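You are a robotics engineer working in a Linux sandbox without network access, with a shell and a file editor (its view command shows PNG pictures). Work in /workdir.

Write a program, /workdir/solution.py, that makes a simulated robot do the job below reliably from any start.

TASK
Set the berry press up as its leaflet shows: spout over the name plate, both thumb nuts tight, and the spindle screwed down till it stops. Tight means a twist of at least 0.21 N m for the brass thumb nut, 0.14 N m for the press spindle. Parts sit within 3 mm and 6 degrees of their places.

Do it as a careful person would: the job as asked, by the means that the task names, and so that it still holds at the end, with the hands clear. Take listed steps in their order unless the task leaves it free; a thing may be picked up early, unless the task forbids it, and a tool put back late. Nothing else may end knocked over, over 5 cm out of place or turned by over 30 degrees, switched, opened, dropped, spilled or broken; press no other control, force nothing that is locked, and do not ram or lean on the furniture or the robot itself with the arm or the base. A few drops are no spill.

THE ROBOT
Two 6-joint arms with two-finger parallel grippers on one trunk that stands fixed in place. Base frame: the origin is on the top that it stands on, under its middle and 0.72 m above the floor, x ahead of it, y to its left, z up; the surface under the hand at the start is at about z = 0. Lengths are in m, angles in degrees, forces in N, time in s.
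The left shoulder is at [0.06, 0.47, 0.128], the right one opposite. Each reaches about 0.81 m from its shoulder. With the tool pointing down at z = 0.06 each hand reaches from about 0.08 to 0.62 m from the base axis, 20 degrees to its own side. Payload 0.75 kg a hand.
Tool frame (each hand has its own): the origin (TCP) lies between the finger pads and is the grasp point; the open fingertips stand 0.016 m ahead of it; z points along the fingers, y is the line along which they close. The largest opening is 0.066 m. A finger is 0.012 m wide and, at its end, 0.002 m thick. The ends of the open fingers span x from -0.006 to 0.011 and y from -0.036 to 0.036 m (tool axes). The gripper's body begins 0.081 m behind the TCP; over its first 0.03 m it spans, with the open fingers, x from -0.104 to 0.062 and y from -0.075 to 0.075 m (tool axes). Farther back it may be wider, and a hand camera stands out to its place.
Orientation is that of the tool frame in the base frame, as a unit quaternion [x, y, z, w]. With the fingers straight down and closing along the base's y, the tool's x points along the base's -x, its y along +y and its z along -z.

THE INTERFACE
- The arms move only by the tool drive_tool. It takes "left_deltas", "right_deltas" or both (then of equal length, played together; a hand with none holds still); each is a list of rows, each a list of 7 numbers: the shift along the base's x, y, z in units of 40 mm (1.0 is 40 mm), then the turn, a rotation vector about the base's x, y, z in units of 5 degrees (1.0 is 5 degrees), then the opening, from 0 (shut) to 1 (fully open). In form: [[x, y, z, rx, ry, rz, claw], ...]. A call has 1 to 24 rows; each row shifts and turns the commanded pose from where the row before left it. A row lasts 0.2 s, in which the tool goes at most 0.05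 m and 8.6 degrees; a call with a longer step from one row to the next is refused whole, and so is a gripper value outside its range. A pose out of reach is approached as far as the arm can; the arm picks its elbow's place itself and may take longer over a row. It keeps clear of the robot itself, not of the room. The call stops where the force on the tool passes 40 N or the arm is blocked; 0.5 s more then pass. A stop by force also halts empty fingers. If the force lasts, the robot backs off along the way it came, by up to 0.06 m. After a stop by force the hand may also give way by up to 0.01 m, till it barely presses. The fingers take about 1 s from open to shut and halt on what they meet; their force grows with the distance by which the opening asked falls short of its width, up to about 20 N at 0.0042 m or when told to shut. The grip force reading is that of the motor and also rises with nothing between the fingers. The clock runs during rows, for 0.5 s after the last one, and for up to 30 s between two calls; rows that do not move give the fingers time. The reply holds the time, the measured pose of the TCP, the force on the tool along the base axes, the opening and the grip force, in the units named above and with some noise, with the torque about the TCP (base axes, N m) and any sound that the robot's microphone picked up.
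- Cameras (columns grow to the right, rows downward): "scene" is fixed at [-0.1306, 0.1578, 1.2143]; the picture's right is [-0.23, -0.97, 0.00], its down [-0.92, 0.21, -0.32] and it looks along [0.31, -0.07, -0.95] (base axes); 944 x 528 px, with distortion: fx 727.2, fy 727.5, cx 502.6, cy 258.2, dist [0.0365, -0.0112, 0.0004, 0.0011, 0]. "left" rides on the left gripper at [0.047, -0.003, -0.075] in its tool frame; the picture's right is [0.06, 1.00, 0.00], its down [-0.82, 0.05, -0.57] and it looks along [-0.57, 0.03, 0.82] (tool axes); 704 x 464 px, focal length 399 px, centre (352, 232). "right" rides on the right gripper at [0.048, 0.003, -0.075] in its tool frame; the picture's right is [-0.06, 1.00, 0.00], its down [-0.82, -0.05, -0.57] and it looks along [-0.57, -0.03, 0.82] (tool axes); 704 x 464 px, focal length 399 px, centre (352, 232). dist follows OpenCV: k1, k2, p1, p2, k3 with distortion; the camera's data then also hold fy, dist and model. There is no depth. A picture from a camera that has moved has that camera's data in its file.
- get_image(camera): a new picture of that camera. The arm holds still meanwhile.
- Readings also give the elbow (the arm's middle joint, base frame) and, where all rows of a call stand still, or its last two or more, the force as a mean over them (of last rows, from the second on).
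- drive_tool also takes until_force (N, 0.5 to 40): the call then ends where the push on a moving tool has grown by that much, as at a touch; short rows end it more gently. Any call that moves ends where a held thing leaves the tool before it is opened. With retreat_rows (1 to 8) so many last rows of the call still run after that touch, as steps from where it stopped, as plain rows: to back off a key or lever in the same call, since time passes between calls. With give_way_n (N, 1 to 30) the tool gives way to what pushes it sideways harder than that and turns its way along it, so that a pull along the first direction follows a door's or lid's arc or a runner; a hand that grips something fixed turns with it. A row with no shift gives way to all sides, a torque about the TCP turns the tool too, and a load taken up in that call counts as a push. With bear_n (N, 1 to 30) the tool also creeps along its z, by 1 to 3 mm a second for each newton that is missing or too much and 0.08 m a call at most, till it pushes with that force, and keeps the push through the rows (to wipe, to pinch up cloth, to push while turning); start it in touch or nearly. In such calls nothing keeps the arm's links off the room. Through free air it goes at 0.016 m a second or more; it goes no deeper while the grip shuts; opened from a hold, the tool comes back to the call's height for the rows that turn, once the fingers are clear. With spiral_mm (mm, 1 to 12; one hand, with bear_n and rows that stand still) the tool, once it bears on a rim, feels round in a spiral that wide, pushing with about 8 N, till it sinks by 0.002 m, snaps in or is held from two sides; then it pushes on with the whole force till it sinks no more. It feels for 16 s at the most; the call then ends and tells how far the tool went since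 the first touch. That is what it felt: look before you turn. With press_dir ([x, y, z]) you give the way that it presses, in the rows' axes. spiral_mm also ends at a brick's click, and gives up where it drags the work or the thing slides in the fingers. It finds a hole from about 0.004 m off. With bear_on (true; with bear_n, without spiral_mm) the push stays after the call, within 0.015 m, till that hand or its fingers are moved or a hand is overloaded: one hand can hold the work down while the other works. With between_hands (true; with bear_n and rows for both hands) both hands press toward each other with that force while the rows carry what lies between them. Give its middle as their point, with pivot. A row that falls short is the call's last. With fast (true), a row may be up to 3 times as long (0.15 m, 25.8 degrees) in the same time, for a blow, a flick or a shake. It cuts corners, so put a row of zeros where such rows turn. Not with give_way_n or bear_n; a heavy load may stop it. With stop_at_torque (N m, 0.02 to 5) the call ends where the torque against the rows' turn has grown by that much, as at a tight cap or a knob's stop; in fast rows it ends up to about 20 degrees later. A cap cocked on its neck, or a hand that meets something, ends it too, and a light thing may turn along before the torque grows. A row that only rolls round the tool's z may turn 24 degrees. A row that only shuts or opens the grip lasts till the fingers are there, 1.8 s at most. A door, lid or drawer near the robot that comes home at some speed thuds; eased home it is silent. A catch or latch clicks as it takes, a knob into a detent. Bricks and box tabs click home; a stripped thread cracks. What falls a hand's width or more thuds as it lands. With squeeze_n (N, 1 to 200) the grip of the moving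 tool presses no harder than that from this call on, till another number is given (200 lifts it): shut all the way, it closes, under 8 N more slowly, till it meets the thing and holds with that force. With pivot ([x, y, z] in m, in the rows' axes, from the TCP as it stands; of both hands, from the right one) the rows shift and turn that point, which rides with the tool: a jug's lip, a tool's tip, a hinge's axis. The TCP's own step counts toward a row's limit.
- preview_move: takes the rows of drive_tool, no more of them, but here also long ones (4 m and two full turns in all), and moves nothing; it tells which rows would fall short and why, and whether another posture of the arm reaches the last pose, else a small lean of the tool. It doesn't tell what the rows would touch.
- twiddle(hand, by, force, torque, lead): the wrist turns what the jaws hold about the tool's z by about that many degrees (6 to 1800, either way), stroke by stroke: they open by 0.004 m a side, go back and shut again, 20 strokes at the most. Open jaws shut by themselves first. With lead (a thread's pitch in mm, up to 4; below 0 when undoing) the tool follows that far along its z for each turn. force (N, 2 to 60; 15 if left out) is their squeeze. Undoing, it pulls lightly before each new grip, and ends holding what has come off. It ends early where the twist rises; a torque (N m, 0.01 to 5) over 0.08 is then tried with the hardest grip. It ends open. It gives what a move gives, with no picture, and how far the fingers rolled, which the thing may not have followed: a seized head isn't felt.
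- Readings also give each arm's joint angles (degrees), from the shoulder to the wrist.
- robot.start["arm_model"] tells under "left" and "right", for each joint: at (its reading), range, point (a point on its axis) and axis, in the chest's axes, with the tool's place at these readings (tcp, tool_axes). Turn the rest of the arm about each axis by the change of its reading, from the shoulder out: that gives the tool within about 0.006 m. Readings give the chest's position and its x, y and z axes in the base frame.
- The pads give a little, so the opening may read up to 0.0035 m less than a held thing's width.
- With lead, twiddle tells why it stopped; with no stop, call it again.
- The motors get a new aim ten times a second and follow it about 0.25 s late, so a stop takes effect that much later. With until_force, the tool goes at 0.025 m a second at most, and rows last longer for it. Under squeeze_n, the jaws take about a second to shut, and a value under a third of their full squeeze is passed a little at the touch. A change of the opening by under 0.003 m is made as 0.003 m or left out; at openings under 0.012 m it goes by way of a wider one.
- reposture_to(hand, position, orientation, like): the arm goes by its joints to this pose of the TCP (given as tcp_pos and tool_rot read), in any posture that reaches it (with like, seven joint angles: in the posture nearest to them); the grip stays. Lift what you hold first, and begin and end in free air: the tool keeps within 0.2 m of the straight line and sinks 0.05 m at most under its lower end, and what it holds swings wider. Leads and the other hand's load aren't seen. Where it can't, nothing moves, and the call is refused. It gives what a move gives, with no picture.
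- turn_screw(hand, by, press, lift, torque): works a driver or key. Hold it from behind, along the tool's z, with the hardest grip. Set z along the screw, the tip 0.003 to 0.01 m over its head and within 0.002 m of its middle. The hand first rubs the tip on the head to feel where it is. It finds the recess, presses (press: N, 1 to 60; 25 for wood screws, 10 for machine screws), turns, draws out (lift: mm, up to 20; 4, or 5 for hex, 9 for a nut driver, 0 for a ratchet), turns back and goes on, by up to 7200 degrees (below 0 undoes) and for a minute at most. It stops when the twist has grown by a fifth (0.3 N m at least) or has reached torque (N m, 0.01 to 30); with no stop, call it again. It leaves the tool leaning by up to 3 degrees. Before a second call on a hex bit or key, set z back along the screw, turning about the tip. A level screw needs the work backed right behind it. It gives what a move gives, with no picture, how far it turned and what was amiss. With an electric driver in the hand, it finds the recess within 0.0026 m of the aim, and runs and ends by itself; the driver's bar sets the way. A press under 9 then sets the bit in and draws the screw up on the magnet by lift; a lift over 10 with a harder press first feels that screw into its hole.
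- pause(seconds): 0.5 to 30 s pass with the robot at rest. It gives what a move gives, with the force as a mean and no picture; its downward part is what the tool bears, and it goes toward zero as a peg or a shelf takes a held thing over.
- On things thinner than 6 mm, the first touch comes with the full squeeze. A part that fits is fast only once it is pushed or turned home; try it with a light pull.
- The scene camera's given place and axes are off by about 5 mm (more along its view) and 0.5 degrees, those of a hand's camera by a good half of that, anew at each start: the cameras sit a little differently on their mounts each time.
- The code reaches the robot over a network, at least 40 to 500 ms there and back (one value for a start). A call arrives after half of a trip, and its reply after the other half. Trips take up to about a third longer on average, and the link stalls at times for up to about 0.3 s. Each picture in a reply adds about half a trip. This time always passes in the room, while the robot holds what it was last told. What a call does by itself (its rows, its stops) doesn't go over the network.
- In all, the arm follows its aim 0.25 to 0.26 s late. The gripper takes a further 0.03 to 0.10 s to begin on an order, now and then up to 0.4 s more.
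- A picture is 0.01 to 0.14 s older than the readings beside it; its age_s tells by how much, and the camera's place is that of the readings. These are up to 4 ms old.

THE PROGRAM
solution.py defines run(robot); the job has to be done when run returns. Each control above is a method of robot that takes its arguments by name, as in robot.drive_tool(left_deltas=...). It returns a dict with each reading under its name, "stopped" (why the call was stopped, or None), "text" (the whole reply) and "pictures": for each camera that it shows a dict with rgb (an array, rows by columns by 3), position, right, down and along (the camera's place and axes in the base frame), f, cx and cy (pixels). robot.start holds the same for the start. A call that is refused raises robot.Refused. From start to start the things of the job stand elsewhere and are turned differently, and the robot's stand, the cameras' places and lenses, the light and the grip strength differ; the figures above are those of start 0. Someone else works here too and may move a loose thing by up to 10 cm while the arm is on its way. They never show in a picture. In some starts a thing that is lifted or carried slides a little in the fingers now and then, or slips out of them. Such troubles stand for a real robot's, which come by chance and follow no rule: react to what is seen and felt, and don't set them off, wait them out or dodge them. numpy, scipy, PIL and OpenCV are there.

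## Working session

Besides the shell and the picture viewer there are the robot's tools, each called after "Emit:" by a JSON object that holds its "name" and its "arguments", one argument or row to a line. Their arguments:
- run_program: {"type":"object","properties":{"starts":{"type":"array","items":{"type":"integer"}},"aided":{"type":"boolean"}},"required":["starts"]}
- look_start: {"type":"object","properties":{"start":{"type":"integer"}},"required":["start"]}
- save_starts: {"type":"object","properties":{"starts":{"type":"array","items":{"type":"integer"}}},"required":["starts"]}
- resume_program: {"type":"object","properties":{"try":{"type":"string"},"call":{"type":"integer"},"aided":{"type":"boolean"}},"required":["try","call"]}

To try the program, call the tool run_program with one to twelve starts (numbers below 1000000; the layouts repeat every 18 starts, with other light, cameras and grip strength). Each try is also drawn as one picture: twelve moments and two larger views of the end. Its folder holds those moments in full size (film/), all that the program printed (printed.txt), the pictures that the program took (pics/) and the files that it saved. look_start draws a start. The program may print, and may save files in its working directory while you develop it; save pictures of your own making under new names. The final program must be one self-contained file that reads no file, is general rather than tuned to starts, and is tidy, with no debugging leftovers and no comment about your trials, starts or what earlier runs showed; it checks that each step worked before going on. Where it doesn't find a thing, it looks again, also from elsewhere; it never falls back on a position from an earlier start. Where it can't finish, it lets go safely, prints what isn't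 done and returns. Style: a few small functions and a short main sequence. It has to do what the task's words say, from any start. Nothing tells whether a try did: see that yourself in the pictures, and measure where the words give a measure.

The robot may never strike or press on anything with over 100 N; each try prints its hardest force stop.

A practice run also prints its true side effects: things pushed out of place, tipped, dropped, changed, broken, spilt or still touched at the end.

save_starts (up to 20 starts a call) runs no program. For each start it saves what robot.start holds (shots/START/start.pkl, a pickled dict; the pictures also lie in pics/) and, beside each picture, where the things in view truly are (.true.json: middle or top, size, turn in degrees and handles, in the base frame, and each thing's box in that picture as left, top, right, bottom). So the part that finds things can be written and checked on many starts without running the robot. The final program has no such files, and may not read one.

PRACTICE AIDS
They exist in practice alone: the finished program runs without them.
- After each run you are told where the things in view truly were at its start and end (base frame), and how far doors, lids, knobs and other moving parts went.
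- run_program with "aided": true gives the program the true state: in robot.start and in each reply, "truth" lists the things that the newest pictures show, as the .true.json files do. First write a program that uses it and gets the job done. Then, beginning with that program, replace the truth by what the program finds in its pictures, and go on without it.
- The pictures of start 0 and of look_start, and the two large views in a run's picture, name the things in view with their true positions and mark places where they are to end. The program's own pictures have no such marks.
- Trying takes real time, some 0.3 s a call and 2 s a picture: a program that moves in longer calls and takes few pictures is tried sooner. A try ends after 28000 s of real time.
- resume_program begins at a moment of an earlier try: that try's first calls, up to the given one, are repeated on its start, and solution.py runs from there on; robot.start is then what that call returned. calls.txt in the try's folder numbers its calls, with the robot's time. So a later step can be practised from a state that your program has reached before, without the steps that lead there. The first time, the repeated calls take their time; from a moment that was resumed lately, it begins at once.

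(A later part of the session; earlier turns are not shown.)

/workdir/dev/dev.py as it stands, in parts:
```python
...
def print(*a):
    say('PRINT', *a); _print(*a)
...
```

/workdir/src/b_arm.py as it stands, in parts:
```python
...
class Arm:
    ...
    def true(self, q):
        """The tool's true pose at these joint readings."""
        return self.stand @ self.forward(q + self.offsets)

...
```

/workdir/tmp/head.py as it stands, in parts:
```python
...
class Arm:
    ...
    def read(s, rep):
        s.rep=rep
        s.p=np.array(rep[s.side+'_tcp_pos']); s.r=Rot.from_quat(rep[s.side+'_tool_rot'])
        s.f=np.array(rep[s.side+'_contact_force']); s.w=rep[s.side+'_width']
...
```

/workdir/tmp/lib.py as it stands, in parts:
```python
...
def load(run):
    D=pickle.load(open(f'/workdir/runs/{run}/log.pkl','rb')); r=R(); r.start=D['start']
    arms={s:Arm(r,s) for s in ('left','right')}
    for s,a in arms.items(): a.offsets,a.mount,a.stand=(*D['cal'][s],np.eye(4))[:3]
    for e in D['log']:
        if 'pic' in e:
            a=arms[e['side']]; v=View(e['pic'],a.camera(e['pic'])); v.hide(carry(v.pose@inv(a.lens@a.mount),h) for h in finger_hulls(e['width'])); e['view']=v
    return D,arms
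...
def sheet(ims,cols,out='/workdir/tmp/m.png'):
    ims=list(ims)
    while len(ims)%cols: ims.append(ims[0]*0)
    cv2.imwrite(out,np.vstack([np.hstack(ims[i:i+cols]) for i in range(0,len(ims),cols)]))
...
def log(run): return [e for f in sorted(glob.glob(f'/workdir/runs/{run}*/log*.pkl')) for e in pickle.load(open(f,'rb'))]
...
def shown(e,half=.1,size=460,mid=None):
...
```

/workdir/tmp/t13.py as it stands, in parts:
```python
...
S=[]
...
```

```bash
cd /workdir && cat dev/dev.py dev/full.py dev/e2.py; cat tmp/lib.py tmp/show.py
```

```text
# ------------------------------------------------ dev harness
import pickle, sys, time
np.set_printoptions(precision=1, suppress=True, linewidth=200)
LOG = []; CALLS = []
OUT = open('dev.txt', 'w')
class Spy:
    def __init__(self, robot, n=0):
        self.robot, self.start, self.n, self.clock, self.truth = robot, robot.start, n, 0, None
    def __getattr__(self, name):
        f = getattr(self.robot, name)
        if not callable(f) or name == 'Refused': return f
        def call(**kw):
            self.n += 1
            r = f(**kw); self.clock = r.get('clock', self.clock)
            CALLS.append((self.n, name, kw, {k: v for k, v in r.items() if k != 'pictures'}))
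            if 'truth' in r: self.truth = r['truth']
            if r.get('stopped'): say('STOP', name, r['stopped'][:110])
            if 'heard' in r['text'] or 'sound' in r['text']: say('SOUND', [l for l in r['text'].splitlines() if 'heard' in l or 'sound' in l])
            return r
        return call
SPY = [None]
_print = print
def say(*a):
    _print(f'[{SPY[0].n} {SPY[0].clock:.0f}s]', *a, file=OUT, flush=True)
def print(*a):
    say('PRINT', *a); _print(*a)
def mm(pose):
    t = twist(pose); return np.r_[t[:3] * 1e3, t[3:] / DEG]
def spy_on(name, show):
    f = globals()[name]
    def g(*a, **k):
        r = f(*a, **k); show(r, *a, **k); return r
    globals()[name] = g
def keep(tag, part, views, pose, **kw):
    LOG.append(dict(tag=tag, n=SPY[0].n, part=part, pose=pose, views=[(v.picture, v.pose.copy(), np.packbits(np.isnan(v.rgb[..., 0]))) for v in views], **kw))
NAMES = {p.edges: p.name for p in (PAN, DRUM, PLATE, BLOCK, COLUMN, YOKE, NUT, SPINDLE)}
PARTS = {p.name: p for p in (PAN, DRUM, PLATE, BLOCK, COLUMN, YOKE, NUT, SPINDLE)}
def _refine(r, edges, views, pose, about, spread, reach=0.005, base=None):
    if base is not None: keep('gauge', NAMES.get(edges), views, r, base=base, about=about)
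spy_on('refine', _refine)
def _locate(r, edges, views, guesses, spread, about=None):
    if spread is UPRIGHT: keep('pre', NAMES[edges], views, r[0]); say('pre-grasp', mm(inv(guesses[len(guesses)//2]) @ r[0]), round(r[1], 2))
spy_on('locate', _locate)
spy_on('calibrate', lambda r, arms, *a: say('calib', None if r is None else mm(r), [a.offsets / DEG for a in arms]))
def _search(r, part, views, zone):
    if not LOG or LOG[-1]['tag'] != 'survey' or LOG[-1]['n'] != SPY[0].n: keep('survey', part.name, views, np.eye(4), found={})
    LOG[-1]['found'][part.name] = r
spy_on('search', _search)
spy_on('survey', lambda r, *a: say('survey', *[f"{k}:" + ','.join('(%.0f %.0f %.2f %.2f)' % (*q[:2, 3] * 1e3, s, c) for q, s, c in v[:3]) for k, v in LOG[-1]['found'].items()]))
def _standing(r, part, views, pose, reach=0.004):
    if reach == 0.006: keep('close', part.name, views, r[0]); say('close', mm(inv(pose) @ r[0]), round(r[1], 2))
spy_on('standing', _standing)
spy_on('plan', lambda r, arm, part, *a: say('plan', part.name, round(r[0], 2), 'tilt', round(180 - tilt(r[1]) / DEG), 'yaws', round(heading(r[2] @ r[1]) / DEG), round(heading(r[3] @ r[1]) / DEG)))
spy_on('gauge', lambda r, bench, arm, part, guesses, *a: say('gauge', part.name, 'moved', mm(inv(guesses[0]) @ r[0]), 'at', mm(inv(bench.base) @ r[0]), round(r[1], 2)))
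def checkpoint(bench, **extra):
    state = dict(base=bench.base, placed=[(p.name, q) for p, q in bench.placed], loose=[[p.name for p in bench.loose[a]] for a in bench.arms],
                 arms=[{k: v for k, v in a.__dict__.items() if k not in ('robot', 'other')} for a in bench.arms], n=SPY[0].n, extra=extra)
    pickle.dump(state, open(f'state{SPY[0].n}.pkl', 'wb'))
def begin(robot, path=None):
    if path is None:
        SPY[0] = Spy(robot); return Bench(SPY[0]), {}
    state = pickle.load(open(path, 'rb')); SPY[0] = Spy(robot, state['n'])
    bench = Bench.__new__(Bench); bench.robot = SPY[0]; bench.untightened = [NUT, NUT, SPINDLE]
    bench.left, bench.right = bench.arms = Arm.__new__(Arm), Arm.__new__(Arm)
    bench.left.other, bench.right.other = bench.right, bench.left
    for a, d in zip(bench.arms, state['arms']):
        d.pop('play', 0); a.__dict__.update(d); a.robot = SPY[0]
        if 'command' not in d: a.bias = np.zeros(6); a.restate()
    bench.base = state['base']; bench.placed = [(PARTS[n], q) for n, q in state['placed']]
    bench.loose = {a: [PARTS[n] for n in l] for a, l in zip(bench.arms, state['loose'])}
    return bench, state['extra']
def finish():
    def pack(p): return dict(p, rgb=cv2.imencode('.png', p['rgb'])[1]) if p['rgb'].ndim == 3 else p
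    for k in range(0, len(LOG), 16):
        pickle.dump([dict(e, views=[(pack(p), a, m) for p, a, m in e['views']]) for e in LOG[k:k + 16]], open(f'log{k // 16:02d}.pkl', 'wb'))
    pickle.dump(CALLS, open('calls.pkl', 'wb'))
def _lower(arm, part, seat, lower=lower):
    trace = []; step = arm.step
    def traced(*a, **k):
        r = step(*a, **k); trace.append('(%.1f %.1f %.1f)' % tuple(offset(arm, seat) * 1e3)); return r
    arm.step = traced
    try: return lower(arm, part, seat)
    finally:
        del arm.step; say('lower', ' '.join(trace))
lower = _lower
spy_on('pick', lambda r, arm, *a: say('gripped', arm.width))
def truth(name=''):
    return [(t['centre'], t['yaw'], t['tilt']) for t in SPY[0].truth or [] if name in t['name'] and norm(np.subtract(t['centre'][:2], (.24, -.01))) < .15]
spy_on('fit', lambda r, bench, arm, part, *a: (say('PLACED', part.name, mm(inv(bench.base) @ r), truth(part.name)), checkpoint(bench)))
spy_on('tighten', lambda r, arm: say('tighten', r, [c[3][arm.side + '_moment'][2] for c in CALLS[-20:] if len(c[2].get(arm.side + '_deltas', ())) == 4], 'grip', arm.reply[arm.side + '_gripper_force']))
spy_on('regrip', lambda r, arm, part, goal: OUT.write('  regrip %s %.1f' % (arm.miss(goal) * 1e3, arm.width * 1e3)))
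spy_on('screw', lambda r, bench, arm, thread, *a: (say('SCREWED', truth(thread.part.name)), checkpoint(bench)))
spy_on('find_base', lambda r, bench: checkpoint(bench))
_run = run
def run(robot):
    SPY[0] = Spy(robot)
    try: _run(SPY[0]); say('END')
    finally: finish()
def tz(arm): return arm.reply[arm.side + '_moment'][2]
def curve(arm, n, step):
    T = []; q0 = arm.q[5]
    for k in range(n):
        arm.drive([arm.row(turn=arm.command[:3, 2] * step * DEG), arm.row(), arm.row(), arm.row()])
        T.append(round(100 * tz(arm)))
    arm.look(); say('  curve', round((arm.q[5] - q0) / DEG), T, 'w', arm.width, 'F', arm.reply[arm.side + '_gripper_force'], truth('nut'))
def run(robot):
    bench, X = begin(robot, '/workdir/runs/029_start0/state703.pkl')
    try:
        arm = bench.left; pose = frame(X['pose'][:3, 3], (0, 0, heading(X['pose'])))
        for a in bench.arms: a.restate()
        arm.grip(0); say('free'); curve(arm, 8, -3); curve(arm, 8, -3);  curve(arm, 8, 3); arm.grip(OPENING)
        for k, (x, z) in enumerate(((1, 14), (1, 14), (3.5, 14), (6, 14), (3.5, 12), (3.5, 16), (-1, 14))):
            grip = pinch(((x - 3) * 1e-3, 0, z * 1e-3), 0)
            yaw = heading(pose @ grip); want = arm.azimuth(pose[:3, 3]) + 20 * DEG
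            pose = pose @ spin(want - yaw - wrap(want - yaw, NUT.period))
            pose = reach_round(arm, NUT, pose, grip); arm.relax(); arm.grip(0)
            say('variant', x, z, 'nut in tool', mm(inv(arm.pose) @ pose)[:3])
            if k == 0:
                curve(arm, 10, -2); curve(arm, 10, -5); curve(arm, 8, 4)
                for _ in range(4): curve(arm, 6, 2)
            else:
                curve(arm, 20, 2)
            let_go(arm, NUT)
            pose = inspect(bench, arm, NUT, pose); pose = frame(pose[:3, 3], (0, 0, heading(pose)))
            travel(bench.right, perch(bench.right))
    finally:
        finish()
import sys,pickle,time; sys.path.insert(0,'/workdir')
import glob; exec("".join(open(f).read() for f in sorted(glob.glob("/workdir/src/*.py"))))
np.set_printoptions(precision=4, suppress=True, linewidth=200)
class R: pass
def load(run):
    D=pickle.load(open(f'/workdir/runs/{run}/log.pkl','rb')); r=R(); r.start=D['start']
    arms={s:Arm(r,s) for s in ('left','right')}
    for s,a in arms.items(): a.offsets,a.mount,a.stand=(*D['cal'][s],np.eye(4))[:3]
    for e in D['log']:
        if 'pic' in e:
            a=arms[e['side']]; v=View(e['pic'],a.camera(e['pic'])); v.hide(carry(v.pose@inv(a.lens@a.mount),h) for h in finger_hulls(e['width'])); e['view']=v
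    return D,arms
def crop(v,centre,half,size=400,pts=None,more=None,gamma=1):
    u=v.project(np.array(centre,float)); d=norm(np.array(centre)-v.pose[:3,3]); h=half/d*v.picture['f']; k=size/(2*h)
    sg=-1 if v.picture['rgb'].shape[1]==704 else 1
    M=np.array([[sg*k,0,size/2-sg*k*u[0]],[0,sg*k,size/2-sg*k*u[1]]])
    im=cv2.warpAffine(np.ascontiguousarray(v.picture['rgb'][...,::-1]),M,(size,size),flags=cv2.INTER_CUBIC)
    if gamma!=1: im=(255*(im/255.)**gamma).astype(np.uint8)
    if pts is not None:
        for q in v.project(pts): cv2.circle(im,tuple((16*(M@np.r_[q,1])).round().astype(int)),16,(255,0,255),-1,shift=4)
    if more is not None:
        for q in more: cv2.circle(im,tuple((16*(M@np.r_[q,1])).round().astype(int)),16,(255,255,0),-1,shift=4)
    return im
def sheet(ims,cols,out='/workdir/tmp/m.png'):
    ims=list(ims)
    while len(ims)%cols: ims.append(ims[0]*0)
    cv2.imwrite(out,np.vstack([np.hstack(ims[i:i+cols]) for i in range(0,len(ims),cols)]))
def label(im,t):
    cv2.putText(im,t,(3,14),0,.45,(255,0,0),1,cv2.LINE_AA); return im
PARTS={p.name:p for p in (PAN,DRUM,PLATE,BLOCK,COLUMN,YOKE,NUT,SPINDLE)}
def log(run): return [e for f in sorted(glob.glob(f'/workdir/runs/{run}*/log*.pkl')) for e in pickle.load(open(f,'rb'))]
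def views_of(e):
    V=[]
    for pic,pose,m in e['views']:
        if pic['rgb'].ndim<3: pic['rgb']=cv2.imdecode(pic['rgb'],1)
        v=View(pic,pose); v.rgb[np.unpackbits(m).reshape(v.rgb.shape[:2])>0]=np.nan; V.append(v)
    return V
def mm(pose):
    t=twist(pose); return np.r_[t[:3]*1e3,t[3:]/DEG].round(1)
def shown(e,half=.1,size=460,mid=None):
    ims=[]; part=PARTS[e['part']]
    for v in views_of(e):
        P=carry(e['pose'],part.edges(carry(inv(e['pose']),v.pose[:3,3]))[:,:3]); more=None
        if 'base' in e: more=v.project(carry(e['base'],base_edges(carry(inv(e['base']),v.pose[:3,3]))[:,:3]))
        c=carry(e['pose'],(0,0,part.face_z/2 if mid is None else mid))
        w=View(dict(v.picture,rgb=np.where(np.isnan(v.rgb),v.picture['rgb']*.6+[60,0,0],v.picture['rgb']).astype(np.uint8)),v.pose)
        ims.append(label(crop(w,c,half,size,P,more),f"{e['tag']} {e['n']}"))
    return ims
exec(open('/workdir/tmp/lib.py').read())
# show.py run half size cols idx...
L=log(sys.argv[1])
if len(sys.argv)<3: print([(i,e['tag'],e['part'],e['n']) for i,e in enumerate(L)]); sys.exit()
import os
sheet([im for i in sys.argv[5:] for im in shown(L[int(i)],float(sys.argv[2]),int(sys.argv[3]),float(os.environ['MID']) if 'MID' in os.environ else None)],int(sys.argv[4]))
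```

```bash
cd /workdir && ls runs | tail -8 && cat runs/031_start14/dev.txt | sed 's/  */ /g' | grep -v "lower\|survey" | sed 's/regrip [^r]*//g' | cut -c1-190 | tail -100
```

```text
027_start0
028_start0
029_start0
030_start0
031_start1
031_start12
031_start14
031_start3
[108 182s] plan drum 0.08 tilt 15 yaws -3 -90
[111 186s] pre-grasp [-0. 0.2 -0.5 -0.3 0.2 0. ] 0.75
[116 193s] gripped 0.0058
[126 211s] gauge drum moved [-0.8 -4.6 3.1 -0.2 0.1 4.6] at [ -3.9 -4. 195.8 -0.2 -0.2 3.7] 0.73
[136 225s] gauge drum moved [-0.4 0.3 -1.4 -0.3 0.3 0.6] at [ 1.4 -0.9 74.7 -0.6 -0.1 4.4] 0.74
[157 250s] gauge drum moved [ 1.6 1.4 -0.8 -0.2 0.1 -0.2] at [ 1.5 1.5 26.2 -0.2 0.1 3.4] 0.76
[159 255s] plan drum 0.11 tilt 15 yaws -64 -68
[162 259s] pre-grasp [-0.4 0.9 -1.2 0.2 0.2 0. ] 0.81
[168 267s] gripped 0.0052
[178 281s] gauge drum moved [ 1.6 -0.2 0.5 0.1 -0.8 -0.3] at [ -0.3 -1.3 194.6 -1.3 -1. -157.7] 0.73
[185 292s] gauge drum moved [-0.4 0.7 -0.8 0.4 0. 0. ] at [ 0.2 0.2 71.4 -0.3 -0.6 -157.4] 0.73
[206 316s] gauge drum moved [ 1.7 0.9 -1. 0.7 -0.3 0.1] at [ -1.2 -1.4 26. -0.2 -1. -157.6] 0.81
[209 326s] PLACED drum [ -1.2 -1.4 26. -0.2 -1. -157.6] [([0.261, 0.014, 0.066], 157.0, 0)]
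[221 345s] close [-2.7 1.3 1.9 0. -0.1 1.1] 0.7
[221 345s] plan plate 0.45 tilt 15 yaws -28 -45
[224 348s] pre-grasp [-0.5 -0. -0.2 -0. -0. 0. ] 0.62
[228 354s] gripped 0.0204
[238 370s] gauge plate moved [ 0.7 -0.4 2. -0.3 0.3 0.1] at [ -1.2 -2.7 194. -0.1 0.3 -44.7] 0.65
[245 380s] gauge plate moved [-0.2 0.2 -1.1 0.6 -0.3 -0. ] at [ -2.2 -1.6 123.5 0.2 -0.7 -44.8] 0.76
[265 403s] gauge plate moved [ 6.6 -2. 6.1 -2.6 -0.3 -0.1] at [ 2.1 -7.5 83.8 -2.6 0.8 -44.8] 0.55
[267 408s] plan plate 0.8 tilt 15 yaws -45 -45
[270 410s] pre-grasp [-1.8 0.3 0.6 0.2 -0. -0. ] 0.65
[274 416s] gripped 0.0206
[284 429s] gauge plate moved [-5. 0.4 -2.6 1.5 -0.6 0.1] at [ -3.3 2.1 194.1 0.9 -1.5 -44.8] 0.69
[291 439s] gauge plate moved [-0. -0.5 -1.1 0.5 0.4 -0.1] at [ -1.4 -2. 123.2 0.7 0. -45. ] 0.79
[311 462s] gauge plate moved [ 1.4 -1.2 1.4 2.6 -1.2 -0.1] at [ -1.1 -3.2 79.1 2. -2.2 -45.1] 0.54
[314 471s] PLACED plate [ -1.1 -3.2 79.1 2. -2.2 -45.1] [([0.26, 0.013, 0.096], -120.0, 0)]
[326 490s] close [-2.4 2.4 2.9 0. -0.1 -0.5] 0.88
[326 490s] plan block 0.88 tilt 15 yaws -7 0
[329 494s] pre-grasp [ 0.2 -0.2 -1.4 -0.1 -0.4 0.1] 0.87
[333 500s] gripped 0.0414
[343 516s] gauge block moved [-0.8 -0.3 2.9 -0.4 0. -0.1] at [ -3.7 -4.3 194.4 -0.4 -0.2 -0. ] 0.72
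[350 524s] gauge block moved [ 0.3 -0.1 -0.5 0.3 0.1 0.2] at [ 0.3 -2.4 136.5 0.4 0.2 0.3] 0.79
[371 549s] gauge block moved [ 1.2 0.4 -0.3 0.8 -0.8 0.2] at [ 0.1 -2.8 89.2 0.8 -0.8 0.5] 0.77
[374 558s] PLACED block [ 0.1 -2.8 89.2 0.8 -0.8 0.5] [([0.262, 0.012, 0.11], -89.0, 0)]
[386 579s] close [-1.2 -0.6 -0.2 -0. 0. -0. ] 0.89
[386 579s] plan column 2.07 tilt 45 yaws 60 30
[389 584s] pre-grasp [-1.1 0.6 1.1 0. 0.4 -0. ] 0.83
[395 592s] gripped 0.019
[405 608s] gauge column moved [ 0.9 -0.4 2. -0.9 -1. -0. ] at [ -2.1 89.7 191.9 -0.4 -1. 30.2] 0.9
[412 617s] gauge column moved [ 0.1 -0.2 -0.4 0.1 0.3 -0. ] at [ 0.4 88.5 186.8 -0.4 0.4 30.1] 0.91
[443 653s] gauge column moved [-0.1 -0.2 -0.1 -0.2 0.4 0. ] at [ 0. 87.8 21.9 -0.3 0.3 30.8] 0.85
[446 662s] PLACED column [ 0. 87.8 21.9 -0.3 0.3 30.8] [([0.262, 0.104, 0.08], -128.0, 0)]
[458 683s] close [-1.4 -1.3 -0.7 -0. 0. 0. ] 0.89
[458 683s] plan column 1.91 tilt 45 yaws 0 30
[461 689s] pre-grasp [-0.1 -1.5 1.4 -0.2 0. -0. ] 0.81
[465 695s] gripped 0.0188
[475 710s] gauge column moved [ 0.4 -1.7 2.7 -0.7 -0.3 0.1] at [ 0.7 -90.2 193.2 -1.3 -0.4 30. ] 0.92
[482 719s] gauge column moved [ 0.4 0.2 -0.4 0.1 0.2 0. ] at [ -0.6 -87.1 189.9 0.2 0.1 29.9] 0.92
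[512 753s] gauge column moved [-0.7 -0.3 0.5 -0.4 -0.1 0. ] at [ -0.4 -88.6 22.5 -0.3 -0.2 30.2] 0.82
[515 763s] PLACED column [ -0.4 -88.6 22.5 -0.3 -0.2 30.2] [([0.261, -0.073, 0.08], -69.0, 0), ([0.262, 0.104, 0.08], -128.0, 0)]
[527 784s] close [-1.3 -1. 2.5 -0. -0. -0.6] 0.87
[527 784s] plan yoke 0.55 tilt 10 yaws 105 90
[530 790s] pre-grasp [ 0.3 2.1 -1.3 -0.3 -0. -0.1] 0.9
[535 796s] gripped 0.0298
[545 812s] gauge yoke moved [ 0.3 -2.1 1.3 0.1 -0.9 -0.5] at [ -3.4 -2.8 197.1 -0. -1. -0.7] 0.91
[552 820s] gauge yoke moved [ 0.1 -0.5 -1.4 -0. -0. 0. ] at [ 0.9 0.2 186.4 -0.5 0.4 0.1] 0.9
[575 847s] gauge yoke moved [-0.3 -0.3 -0.7 -0.1 -1.1 -0.1] at [ -0.3 -0.3 135.6 -0.1 -1.1 -0. ] 0.84
[577 855s] PLACED yoke [ -0.3 -0.3 135.6 -0.1 -1.1 -0. ] [([0.262, 0.015, 0.148], -90.0, 0)]
[589 875s] close [-0.5 -0.2 0.6 -0. 0. 35. ] 0.77
[589 875s] plan nut 1.23 tilt 30 yaws -18 60
[592 880s] pre-grasp [-0.5 -1. 1. -0. -0. 2.1] 0.77
[596 886s] gripped 0.0289
[606 903s] gauge nut moved [ 0.1 0.3 0.8 -0.7 -0.5 -1.9] at [ -0.2 88.9 189.7 -0.6 -0.6 58.1] 0.85
[613 912s] gauge nut moved [-0.3 -0.3 0.1 0.4 -0.1 0.7] at [ 0.8 87.9 186.7 -0.1 0.3 59. ] 0.83
[631 933s] gauge nut moved [ 0.1 -0.2 -0.5 -0.8 0.2 -7.2] at [ 0.2 87.9 159.5 -0.8 -0.2 51. ] 0.83
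[633 942s] PLACED nut [ 0.2 87.9 159.5 -0.8 -0.2 51. ] [([0.262, 0.103, 0.169], -17.0, 0)]
[638 953s] pre-grasp [ 0.9 0.8 -2.8 -0. 0.1 5.6] 0.86
 rive_tool stopped in row 24 (left hand): the torque grew by the amount asked; the commanded pose is now the measured one
 rip 22.8
[697 1098s] gauge nut moved [-0.2 0.3 0.8 -0.8 0. 10.8] at [ 0. 88.2 152.4 -0.8 0. 11. ] 0.85
[700 1112s] SCREWED [([0.262, 0.103, 0.162], -4.0, 0)]
[712 1131s] close [-1.1 -1.2 1.2 -0. 0. 7.2] 0.86
[712 1131s] plan nut 0.87 tilt 0 yaws -17 60
[715 1137s] pre-grasp [-0.2 -1.4 0.3 -0. -0.1 -0.1] 0.87
[719 1143s] gripped 0.0288
[729 1161s] gauge nut moved [-0.9 -0.3 2.3 0.7 1. -1.2] at [ -0.3 -87.4 191.9 -0.2 1.3 58.5] 0.92
[736 1169s] gauge nut moved [-0.2 0.1 0.2 -0.2 -0.1 -0.5] at [ -0.7 -87.8 188.2 -0.2 -0.3 57.9] 0.92
[753 1190s] gauge nut moved [-0.8 -0. -0.3 1.2 1.5 1.9] at [ -0.4 -88.7 159.7 0.4 2. 60.4] 0.88
[756 1198s] PLACED nut [ -0.4 -88.7 159.7 0.4 2. 60.4] [([0.262, -0.073, 0.169], -16.0, 0), ([0.262, 0.103, 0.162], -4.0, 0)]
[761 1210s] pre-grasp [-0. -0.9 -1.7 0.1 0.2 -1.9] 0.85
 rive_tool stopped in row 24 (right hand): the torque grew by the amount asked; the commanded pose is now the measured on
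 rip 23.2
[838 1368s] gauge nut moved [ 0.8 0.8 1. -0.2 -1.5 13.4] at [ 0.4 -87.9 152.5 -0.2 -1.5 13.6] 0.87
[841 1379s] SCREWED [([0.262, -0.073, 0.162], -4.0, 0), ([0.262, 0.103, 0.162], -4.0, 0)]
[853 1397s] close [-1.8 1. 0.3 -0. 0. 47.6] 0.8
[853 1397s] plan spindle 0.34 tilt 16 yaws 59 67
[856 1402s] pre-grasp [-1.4 0.8 1.3 -0.2 0.1 0.2] 0.81
[860 1407s] gripped 0.0463
[870 1424s] gauge spindle moved [-0.7 -0. 1.7 -0.7 0.4 -0.5] at [ -0.7 0.5 195. -0.7 0.3 44.1] 0.77
[877 1433s] gauge spindle moved [ 0. -0. 0.2 0.3 0. 0.1] at [ -0.8 -0.7 179.8 0.5 -0. 44.6] 0.74
[894 1452s] gauge spindle moved [-0.9 -0.7 0.2 -0.7 0.6 0.2] at [ -0.5 -1.5 152. -0.9 0.2 44.6] 0.68
[896 1461s] PLACED spindle [ -0.5 -1.5 152. -0.9 0.2 44.6] [([0.262, 0.015, 0.198], -90.0, 0)]
[904 1476s] pre-grasp [ 2.2 2.8 -0.1 0. -0. 0.1] 0.5
[904 1476s] PRINT Trying again: the spindle is not under the hand.
[906 1479s] STOP drive_tool stopped in row 2 (left hand): the force on the tool passed its limit at 48 N (the readings are from after the 
[906 1479s] PRINT Stopped: the left arm was stopped: stopped in row 2 (left hand): the force on the tool passed its limit at 48 N (the readings are from after the stop); the commanded pose i
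[906 1479s] PRINT Not set: nothing
[906 1479s] PRINT Not tight: spindle
[909 1488s] END
```

```bash
cd /workdir && for s in 12 1 3; do python3 tmp/show.py 031_start$s/ | sed "s/[' ]//g" | cut -c1-1200; done
```

```text
[]
[]
[]
```

```bash
cd /workdir && sed -i "s#glob.glob(f'/workdir/runs/{run}\*/log\*.pkl')#glob.glob(f'/workdir/runs/{run}'+('' if '_' in run else '*')+'/log*.pkl')#" tmp/lib.py && for s in 12 1 3 14; do python3 tmp/show.py 031_start$s | sed "s/[' ]//g" | cut -c1-1500; done; ls runs/031_start14 runs/031_start14/film | head -50
cat > tmp/t20.py <<'E'
exec(open('/workdir/tmp/lib.py').read())
run,lo,hi=sys.argv[1],int(sys.argv[2]),int(sys.argv[3])
C=pickle.load(open(f'/workdir/runs/{run}/calls.pkl','rb'))
for n,name,kw,r in C:
    if lo<=n<=hi:
        if name=='get_image': print(n,name,kw); continue
        s=[k.split('_')[0] for k in kw if 'deltas' in k] or [kw.get('hand')]
        s=s[0]
        print(n,name,s,len(kw.get(s+'_deltas',())),np.array(r[s+'_tcp_pos'])*1e3,r[s+'_joint angles'],r[s+'_contact_force'],r[s+'_width'],(r['stopped'] or '')[:60])
E
python3 tmp/t20.py 031_start14 894 909
```

```text
[(0,survey,pan,48),(1,close,pan,51),(2,pre,pan,54),(3,gauge,pan,68),(4,gauge,pan,75),(5,gauge,pan,92),(6,survey,drum,104),(7,close,drum,107),(8,survey,drum,124),(9,close,drum,127),(10,pre,drum,130),(11,gauge,drum,144),(12,gauge,drum,152),(13,gauge,drum,173),(14,survey,plate,185),(15,close,plate,188),(16,pre,plate,191),(17,survey,plate,208),(18,close,plate,211),(19,pre,plate,214),(20,survey,plate,231),(21,close,plate,234),(22,pre,plate,237),(23,survey,plate,254),(24,close,plate,257),(25,pre,plate,260),(26,survey,plate,277),(27,close,plate,280),(28,pre,plate,283),(29,survey,plate,300),(30,close,plate,303),(31,pre,plate,306)]
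[(0,survey,pan,48),(1,close,pan,51),(2,pre,pan,54),(3,survey,pan,78),(4,close,pan,81),(5,pre,pan,84),(6,gauge,pan,101),(7,gauge,pan,108),(8,gauge,pan,125),(9,survey,drum,137),(10,close,drum,140),(11,pre,drum,143),(12,gauge,drum,158),(13,gauge,drum,165),(14,gauge,drum,186),(15,survey,plate,198),(16,close,plate,201),(17,pre,plate,204),(18,gauge,plate,218),(19,gauge,plate,226),(20,gauge,plate,247),(21,pre,plate,252),(22,gauge,plate,270),(23,gauge,plate,277),(24,gauge,plate,298),(25,pre,plate,303),(26,gauge,plate,319),(27,gauge,plate,326),(28,gauge,plate,346),(29,pre,plate,351),(30,survey,plate,367),(31,close,plate,373),(32,survey,plate,396),(33,close,plate,402)]
[(0,survey,pan,50),(1,close,pan,53),(2,pre,pan,56),(3,gauge,pan,70),(4,gauge,pan,77),(5,gauge,pan,94),(6,survey,drum,106),(7,close,drum,109),(8,pre,drum,112),(9,gauge,drum,126),(10,gauge,drum,133),(11,gauge,drum,153),(12,pre,drum,158),(13,gauge,drum,172),(14,gauge,drum,179),(15,gauge,drum,199),(16,survey,plate,211),(17,close,plate,214),(18,pre,plate,217),(19,gauge,plate,231),(20,gauge,plate,238),(21,gauge,plate,258),(22,pre,plate,263),(23,gauge,plate,278),(24,gauge,plate,285),(25,gauge,plate,306),(26,pre,plate,311),(27,survey,plate,327),(28,close,plate,333),(29,survey,plate,356),(30,close,plate,365),(31,survey,plate,388)]
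[(0,survey,pan,48),(1,close,pan,51),(2,pre,pan,54),(3,gauge,pan,69),(4,gauge,pan,76),(5,gauge,pan,93),(6,survey,drum,105),(7,close,drum,108),(8,pre,drum,111),(9,gauge,drum,126),(10,gauge,drum,136),(11,gauge,drum,157),(12,pre,drum,162),(13,gauge,drum,178),(14,gauge,drum,185),(15,gauge,drum,206),(16,survey,plate,218),(17,close,plate,221),(18,pre,plate,224),(19,gauge,plate,238),(20,gauge,plate,245),(21,gauge,plate,265),(22,pre,plate,270),(23,gauge,plate,284),(24,gauge,plate,291),(25,gauge,plate,311),(26,survey,block,323),(27,close,block,326),(28,pre,block,329),(29,gauge,block,343),(30,gauge,block,350),(31,gauge,block,371),(32,survey,column,383),(33,close,column,386),(34,pre,column,389),(35,gauge,column,405),(36,gauge,column,412),(37,gauge,column,443),(38,survey,column,455),(39,close,column,458),(40,pre,column,461),(41,gauge,column,475),(42,gauge,column,482),(43,gauge,column,512),(44,survey,yoke,524),(45,close,yoke,527),(46,pre,yoke,530),(47,gauge,yoke,545),(48,gauge,yoke,552),(49,gauge,yoke,575),(50,survey,nut,586),(51,close,nut,589),(52,pre,nut,592),(53,gauge,nut,606),(54,gauge,nut,613),(55,gauge,nut,631),(56,pre,nut,638),(57,gauge,nut,697),(58,survey,nut,709),(59,close,nut,712),(60,pre,nut,715),(61,gauge,nut,729),(62,gauge,nut,736),(63,gauge,nut,753),(64,pre,nut,761),(65,gauge,nut,838),(66,survey,spindle,850),(67,close,spindle,853),(68,pre,spindle,856),(69,gauge,spindle,870),(70,gauge,spindle,877),(71,gauge,spindle,894),(72,pre,spindle,904)]
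runs/031_start14:
calls.pkl
calls.txt
dev.txt
film
film.png
log00.pkl
log01.pkl
log02.pkl
log03.pkl
log04.pkl
pics
printed.txt
solution.py
state209.pkl
state314.pkl
state374.pkl
state39.pkl
state446.pkl
state515.pkl
state577.pkl
state633.pkl
state700.pkl
state756.pkl
state841.pkl
state896.pkl
state96.pkl

runs/031_start14/film:
00_0s.png
01_47s.png
02_94s.png
03_148s.png
04_230s.png
05_354s.png
06_543s.png
07_675s.png
08_832s.png
09_1026s.png
10_1264s.png
11_1488s.png
894 get_image {'camera': 'right'}
895 drive_tool left 14 [124.9 331.7 332. ] [66.4, -31.9, 0.0, 99.0, -1.4, 117.4, 2.1] [0.4, -0.3, -2.2] 0.0657 
896 drive_tool right 16 [ 129.6 -330.3  332.4] [65.5, -31.9, 0.0, 98.9, -1.8, 116.5, -2.7] [0.7, 2.9, 2.3] 0.0643 
897 reposture_to left 0 [124.4 331.6 332. ] [66.6, -31.9, 0.0, 99.0, -1.4, 117.4, 2.1] [1.8, -1.1, 2.5] 0.0657 
898 drive_tool left 24 [232.5  75.1 327.6] [66.3, 22.2, 0.0, 39.1, 0.2, 118.9, 108.9] [-3.1, 6.5, -4.7] 0.0657 
899 drive_tool left 8 [250.8  29.9 261.8] [67.0, 39.6, 0.0, 22.7, -1.2, 124.3, 134.6] [-1.0, 3.0, -0.4] 0.0657 
900 drive_tool left 5 [251.8  30.6 265.5] [66.8, 40.8, 0.0, 19.6, -1.0, 126.1, 134.9] [-0.2, 2.0, -1.6] 0.0657 
901 drive_tool left 5 [251.1  30.1 262.9] [66.9, 40.5, 0.0, 20.8, -1.2, 125.5, 134.7] [3.1, -4.7, 2.4] 0.0657 
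902 drive_tool left 5 [253.   30.5 260.5] [66.6, 40.2, 0.0, 22.0, -1.0, 124.8, 134.3] [-0.1, -2.9, -0.7] 0.0657 
903 drive_tool left 3 [253.4  18.3 257.2] [67.1, 40.8, 0.0, 21.3, -0.9, 122.2, 134.6] [-1.8, -0.1, 15.3] 0.0643 
904 get_image {'camera': 'left'}
905 drive_tool left 3 [253.4  18.1 257. ] [67.2, 40.6, 0.0, 21.8, -0.9, 121.8, 134.7] [-1.6, -0.7, 15.5] 0.0643 
906 drive_tool left 2 [251.8  19.4 260.9] [67.3, 41.5, 0.0, 19.1, -1.1, 123.7, 134.4] [-2.3, 4.2, -2.9] 0.0657 stopped in row 2 (left hand): the force on the tool passed i
907 drive_tool left 24 [151.3 271.2 319.8] [64.3, -21.0, 0.0, 93.7, 1.3, 111.8, 27.3] [0.7, -3.9, 2.1] 0.0657 
908 drive_tool left 8 [126.9 333.1 334.1] [64.2, -30.7, 0.0, 97.9, -0.2, 119.2, 1.2] [1.4, -3.1, 2.1] 0.0657 
909 drive_tool right 2 [ 128.5 -329.7  332.8] [66.0, -32.0, 0.0, 98.9, -1.8, 116.5, -2.6] [0.9, 0.4, 1.7] 0.0643 
```

```bash
cd /workdir && grep calib runs/031_*/dev.txt | sed 's/  */ /g' | cut -c1-260; python3 tmp/show.py 031_start14 .09 600 2 72; python3 - <<'E'
import cv2,numpy as np
a=cv2.imread('/workdir/tmp/m.png')[:, :600]
b=cv2.imread('/workdir/runs/031_start14/film/11_1488s.png'); print(b.shape)
b=cv2.resize(b,(int(b.shape[1]*600/b.shape[0]),600))
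cv2.imwrite('/workdir/tmp/m.png',np.hstack([a,b]))
E
```

```text
runs/031_start1/dev.txt:[39 78s] calib [263.4 17. 0. 0. 0. 7.5] [array([ 0.2, -0. , 0.3, 1.3, 1.8, -1.8]), array([ 0. , -0.2, -0.1, 1.5, -0.2, -0.8])]
runs/031_start12/dev.txt:[39 63s] calib [254.2 9.6 0. 0. 0. 1.4] [array([ 0.2, 0. , -0.3, -0.9, -0.3, 0.9]), array([-0.6, 0.7, 0.4, 1.4, -0.6, 4.3])]
runs/031_start14/dev.txt:[39 69s] calib [259.7 14.3 0. 0. 0. -0.2] [array([ 0.2, -0.3, 0.5, -0.6, -0.1, 1.3]), array([-0.9, -0.2, 0.2, 1.9, 1.3, 2.5])]
runs/031_start3/dev.txt:[41 77s] calib [230.6 0.3 0. 0. 0. -2.1] [array([ 1.2, 0.2, 0.4, -2.9, 1.2, 0.4]), array([-0.5, 0.2, -0.2, 1.9, 1.1, -0.6])]
(400, 640, 3)
```

View /workdir/tmp/m.png

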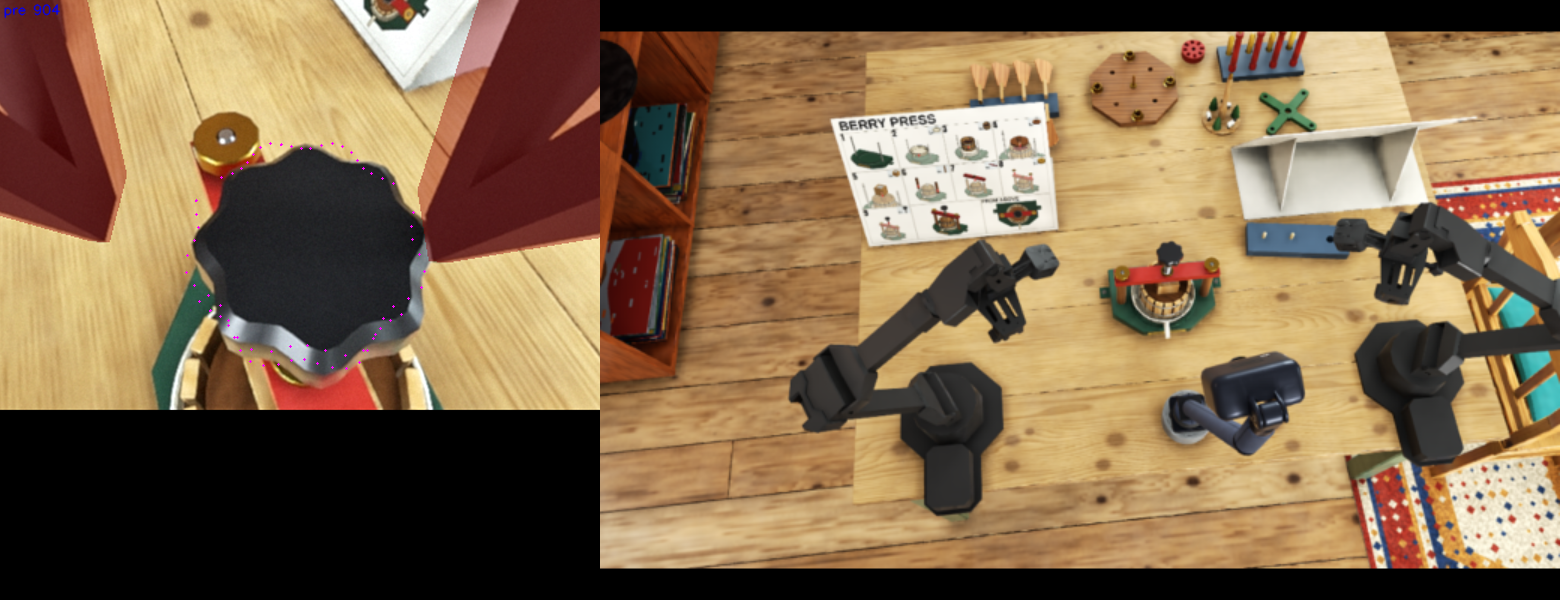

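```bash
cd /workdir && cat > tmp/t21.py <<'E'
exec(open('/workdir/tmp/lib.py').read())
A,B,C=log('031_start12'),log('031_start1'),log('031_start14')
ims=[]
for e in (A[15],A[16],B[21],C[22],B[20],B[17],C[21],C[18]): ims+=shown(e,.062,400,.012)
sheet(ims,4)
E
python3 tmp/t21.py
```

```text
(no output)
```

View /workdir/tmp/m.png

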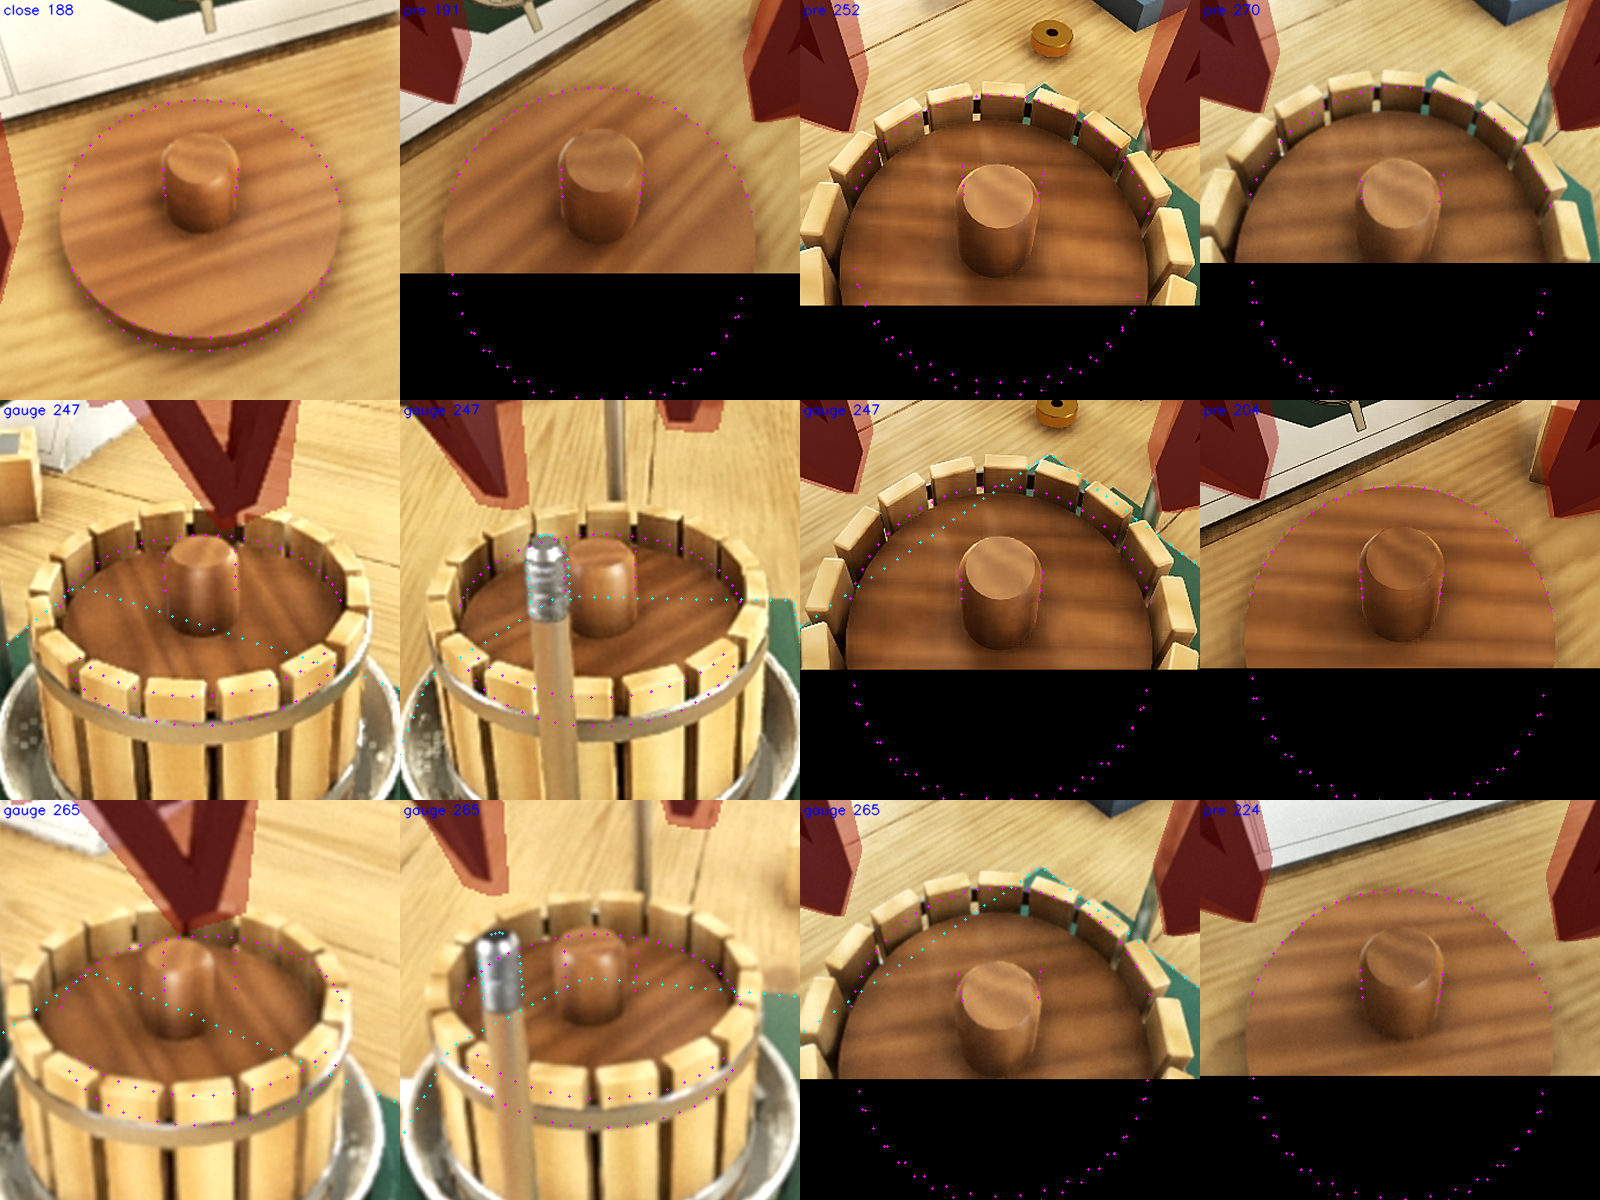

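```bash
cd /workdir && cat tmp/fit.py; for s in 12 14 1 3; do grep survey runs/031_start$s/dev.txt | awk 'NR==1||NR==4||NR==5||NR==7' | cut -c1-330; done
```

```text
exec(open('/workdir/tmp/lib.py').read())
def fit(model,p0,S,pspread=.003,spread=(.004,)*3+(3*DEG,)*2+(6*DEG,),reaches=(9,6,4,3,2.5,2.5)):
    """S: list of (views,pose). model(eye,p)."""
    p0=np.array(p0,float); n=len(p0); x=np.zeros(n+6*len(S)); sp=np.r_[np.full(n,pspread),np.tile(spread,len(S))]
    poses=lambda x:[s[1]@frame(d[:3],d[3:]) for s,d in zip(S,x[n:].reshape(-1,6))]
    for reach in reaches:
        M=[]
        for i,(s,P) in enumerate(zip(S,poses(x))):
            for v in s[0]:
                eye=carry(inv(P),v.pose[:3,3]); E=model(eye,p0+x[:n]); pts,px,nr,_=match(v,P,E,reach)
                idx=[int(np.argmin(norm(E[:,:3]-q,axis=1))) for q in pts]; M.append((i,v,eye,idx,px,nr))
        def res(x):
            Ps=poses(x); return np.concatenate([((v.project(carry(Ps[i],model(eye,p0+x[:n])[idx,:3]))-px)*nr).sum(1) for i,v,eye,idx,px,nr in M])
        x=solve(res,x,sp,reach/5,3)
    r=res(x); print('dims',((p0+x[:n])*1e3).round(2),'n',len(r),'inl',(abs(r)<.7).mean().round(2))
    return p0+x[:n],poses(x)
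def overlay(model,p,S,Ps,half,size,mid,pick=None):
    ims=[]
    for s,P in zip(S,Ps):
        for v in s[0]: ims.append(crop(v,carry(P,mid),half,size,carry(P,model(carry(inv(P),v.pose[:3,3]),p)[:,:3])))
    return ims if pick is None else [ims[i] for i in pick]
[48 79s] survey pan:(124 223 0.70 0.97),(478 607 0.29 0.52),(466 532 0.31 0.47) drum:(237 433 0.95 0.77) plate:(374 337 0.69 0.77) block:(372 218 0.58 0.89),(-100 -123 0.53 0.58),(-6 -20 0.55 0.53)
[185 271s] survey plate:(374 337 0.67 0.75),(340 233 0.25 0.25) block:(371 218 0.63 0.88),(-102 -136 0.53 0.57),(-7 -19 0.60 0.53)
[208 302s] survey plate:(375 337 0.68 0.66),(299 -87 0.28 0.73) block:(371 218 0.75 0.90),(45 -3 0.52 0.57),(437 312 0.47 0.53)
[254 366s] survey plate:(375 337 0.67 0.63),(293 -91 0.28 0.55) block:(372 218 0.74 0.90),(45 -4 0.49 0.56),(438 313 0.49 0.53)
[48 86s] survey pan:(222 193 0.67 0.92),(485 532 0.32 0.51),(572 216 0.29 0.51) drum:(290 415 0.92 0.77) plate:(377 359 0.73 0.73) block:(344 254 0.71 0.85),(-100 -0 0.50 0.64),(-101 -94 0.53 0.53)
[323 483s] survey block:(343 254 0.75 0.83),(-100 1 0.49 0.64),(-104 46 0.49 0.53)
[383 571s] survey column:(369 -282 0.79 0.91),(378 -222 0.58 0.91),(366 -232 0.43 0.64) yoke:(190 -241 0.84 0.91),(220 -350 0.34 0.49),(160 -132 0.36 0.41) nut:(284 -198 0.89 0.94),(273 -329 0.92 0.92),(196 -235 0.60 0.78) spindle:(357 -366 0.64 0.82)
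[524 775s] survey yoke:(190 -240 0.83 0.91),(220 -349 0.33 0.50),(163 -133 0.36 0.42) nut:(273 -330 0.93 0.92),(284 -198 0.89 0.94),(191 -239 0.62 0.74) spindle:(356 -367 0.71 0.83),(356 -249 0.43 0.39)
[48 97s] survey pan:(154 213 0.74 0.97),(450 423 0.38 0.55),(582 201 0.35 0.54) drum:(245 373 0.91 0.81) plate:(350 350 0.72 0.73),(378 261 0.27 0.43) block:(378 249 0.68 0.91),(-122 15 0.55 0.68),(406 335 0.48 0.58)
[198 362s] survey plate:(349 350 0.78 0.83),(377 263 0.30 0.46) block:(378 249 0.72 0.92),(-121 14 0.51 0.68),(407 334 0.49 0.57)
[367 620s] survey plate:(302 -90 0.36 0.53),(377 268 0.34 0.45) block:(378 249 0.72 0.91),(-122 14 0.53 0.69),(408 332 0.49 0.59)
[50 96s] survey pan:(140 240 0.70 0.97),(476 364 0.36 0.60),(577 263 0.28 0.62) drum:(223 395 0.92 0.81) plate:(364 370 0.87 0.82),(311 141 0.25 0.37) block:(321 145 0.78 0.90),(-127 -9 0.48 0.66),(428 591 0.45 0.56)
[327 539s] survey plate:(287 -86 0.27 0.52) block:(322 144 0.87 0.88),(440 593 0.41 0.49),(428 317 0.43 0.48)
[356 591s] survey plate:(268 -107 0.39 0.50),(325 135 0.28 0.35) block:(321 145 0.81 0.90),(-128 6 0.47 0.71),(419 286 0.53 0.51)
```

```bash
cd /workdir && cat tmp/t13.py; ls shots | head -30; python3 - <<'E'
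import json,glob,pickle,numpy as np
for s in range(18):
    f=glob.glob(f'/workdir/shots/{s}/**/*scene*.true.json',recursive=True)
    if not f: continue
    T=json.load(open(f[0])); S=pickle.load(open(f'/workdir/shots/{s}/start.pkl','rb'))
    if s==0: print(str(T)[:600])
    T=T if isinstance(T,list) else T['things']
    b=[t for t in T if 'base' in t['name'] and 'press' in t['name']]
    if not b: print(s,'none'); continue
    c=np.array(b[0]['centre'][:2])
    r=[np.linalg.norm(c-(np.array(S['arm_model'][k]['point'][1])+S['chest position'])[:2]) for k in ('left','right')]
    print(s,c,b[0]['yaw'],np.round(r,3))
E
```

```text
exec(open('/workdir/tmp/fit.py').read())
L=log('023_start0'); base=L[1]['base']
def nut(eye,p):
    R,Rt,h0,h1,rb=p
    ring=lambda r:carry(spin(15*DEG),np.c_[circle(r,12),np.zeros(12)])[:,:2]
    E=prism(ring(R),h0,h1,eye,.0027,ANY)
    T=prism(ring(Rt),.015,.015,eye,.0027,ANY)
    near=(T[:,:2]@eye[:2])>.3*norm(eye[:2])*Rt
    return np.r_[E,T[near],arc(rb,.015,16)]
def raw(e):
    return [View(pic,pose) for pic,pose,m in e['views']]
own=raw(L[2]); obs=raw(L[1])[:1]
P=L[2]['pose']; p0=[.015,.0142,.007,.0142,.0041]
S=[]
for V,P in ((raw(L[0]),L[0]['pose']),(own+obs,P)):
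    G=[frame((x,y,z))@P@spin(a*DEG) for x in np.arange(-.006,.0061,.002) for y in np.arange(-.006,.0061,.002) for z in (-.002,0,.002,.004) for a in (0,10,20)]
    Q,c=locate(lambda e:nut(e,p0),V,G,(.002,.002,.002,.02,.02,.1)); print(mm(inv(P)@Q),c); S.append((V,Q))
p,Ps=fit(nut,p0,S,.001,spread=(.003,.003,.002,.02,.02,.1),reaches=(8,5,4,3,2.5))
for P,s in zip(Ps,S): print(mm(inv(base)@P),mm(inv(s[1])@P),evidence(lambda e:nut(e,p),s[0],P))
st=pickle.load(open('/workdir/runs/023_start0/state587.pkl','rb')); a=st['arms'][1]
print('in hand',mm(a['lens']@a['mount']@inv(own[0].pose)@Ps[1]))
ims=overlay(nut,p,S,Ps,.022,600,(0,0,.008))
L2=log('022_start0'); V=raw(L2[12])
ims+=[crop(V[1],(.268,-.215,.008),.022,600),crop(V[0],(.268,-.215,.008),.022,600),crop(raw(L[5])[0],carry(L[5]['pose'],(0,0,.015)),.03,600)]
sheet(ims,3)
0
1
10
11
12
13
14
15
16
17
2
3
4
5
6
7
8
9
{'time_s': 0.0, 'things': [{'name': 'juice pan', 'centre': [0.17, 0.199, 0.013], 'size': [0.134, 0.165, 0.027], 'yaw': -102.0, 'tilt': 0, 'foot_top_z': [0.0, 0.027], 'box': [398, 278, 478, 378]}, {'name': 'slatted press drum', 'centre': [0.213, 0.406, 0.038], 'size': [0.105, 0.105, 0.075], 'yaw': -96.0, 'tilt': 0, 'foot_top_z': [0.0, 0.075], 'box': [270, 291, 345, 363]}, {'name': 'pressing plate', 'centre': [0.386, 0.297, 0.018], 'size': [0.087, 0.087, 0.036], 'yaw': -108.0, 'tilt': 0, 'foot_top_z': [0.0, 0.036], 'box': [335, 201, 385, 249]}, {'name': 'pressure block', 'centre': [0.355, 0.16, 
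0 none
1 none
2 none
3 none
4 none
5 none
6 none
7 none
8 none
9 none
10 none
11 none
12 none
13 none
14 none
15 none
16 none
17 none
```

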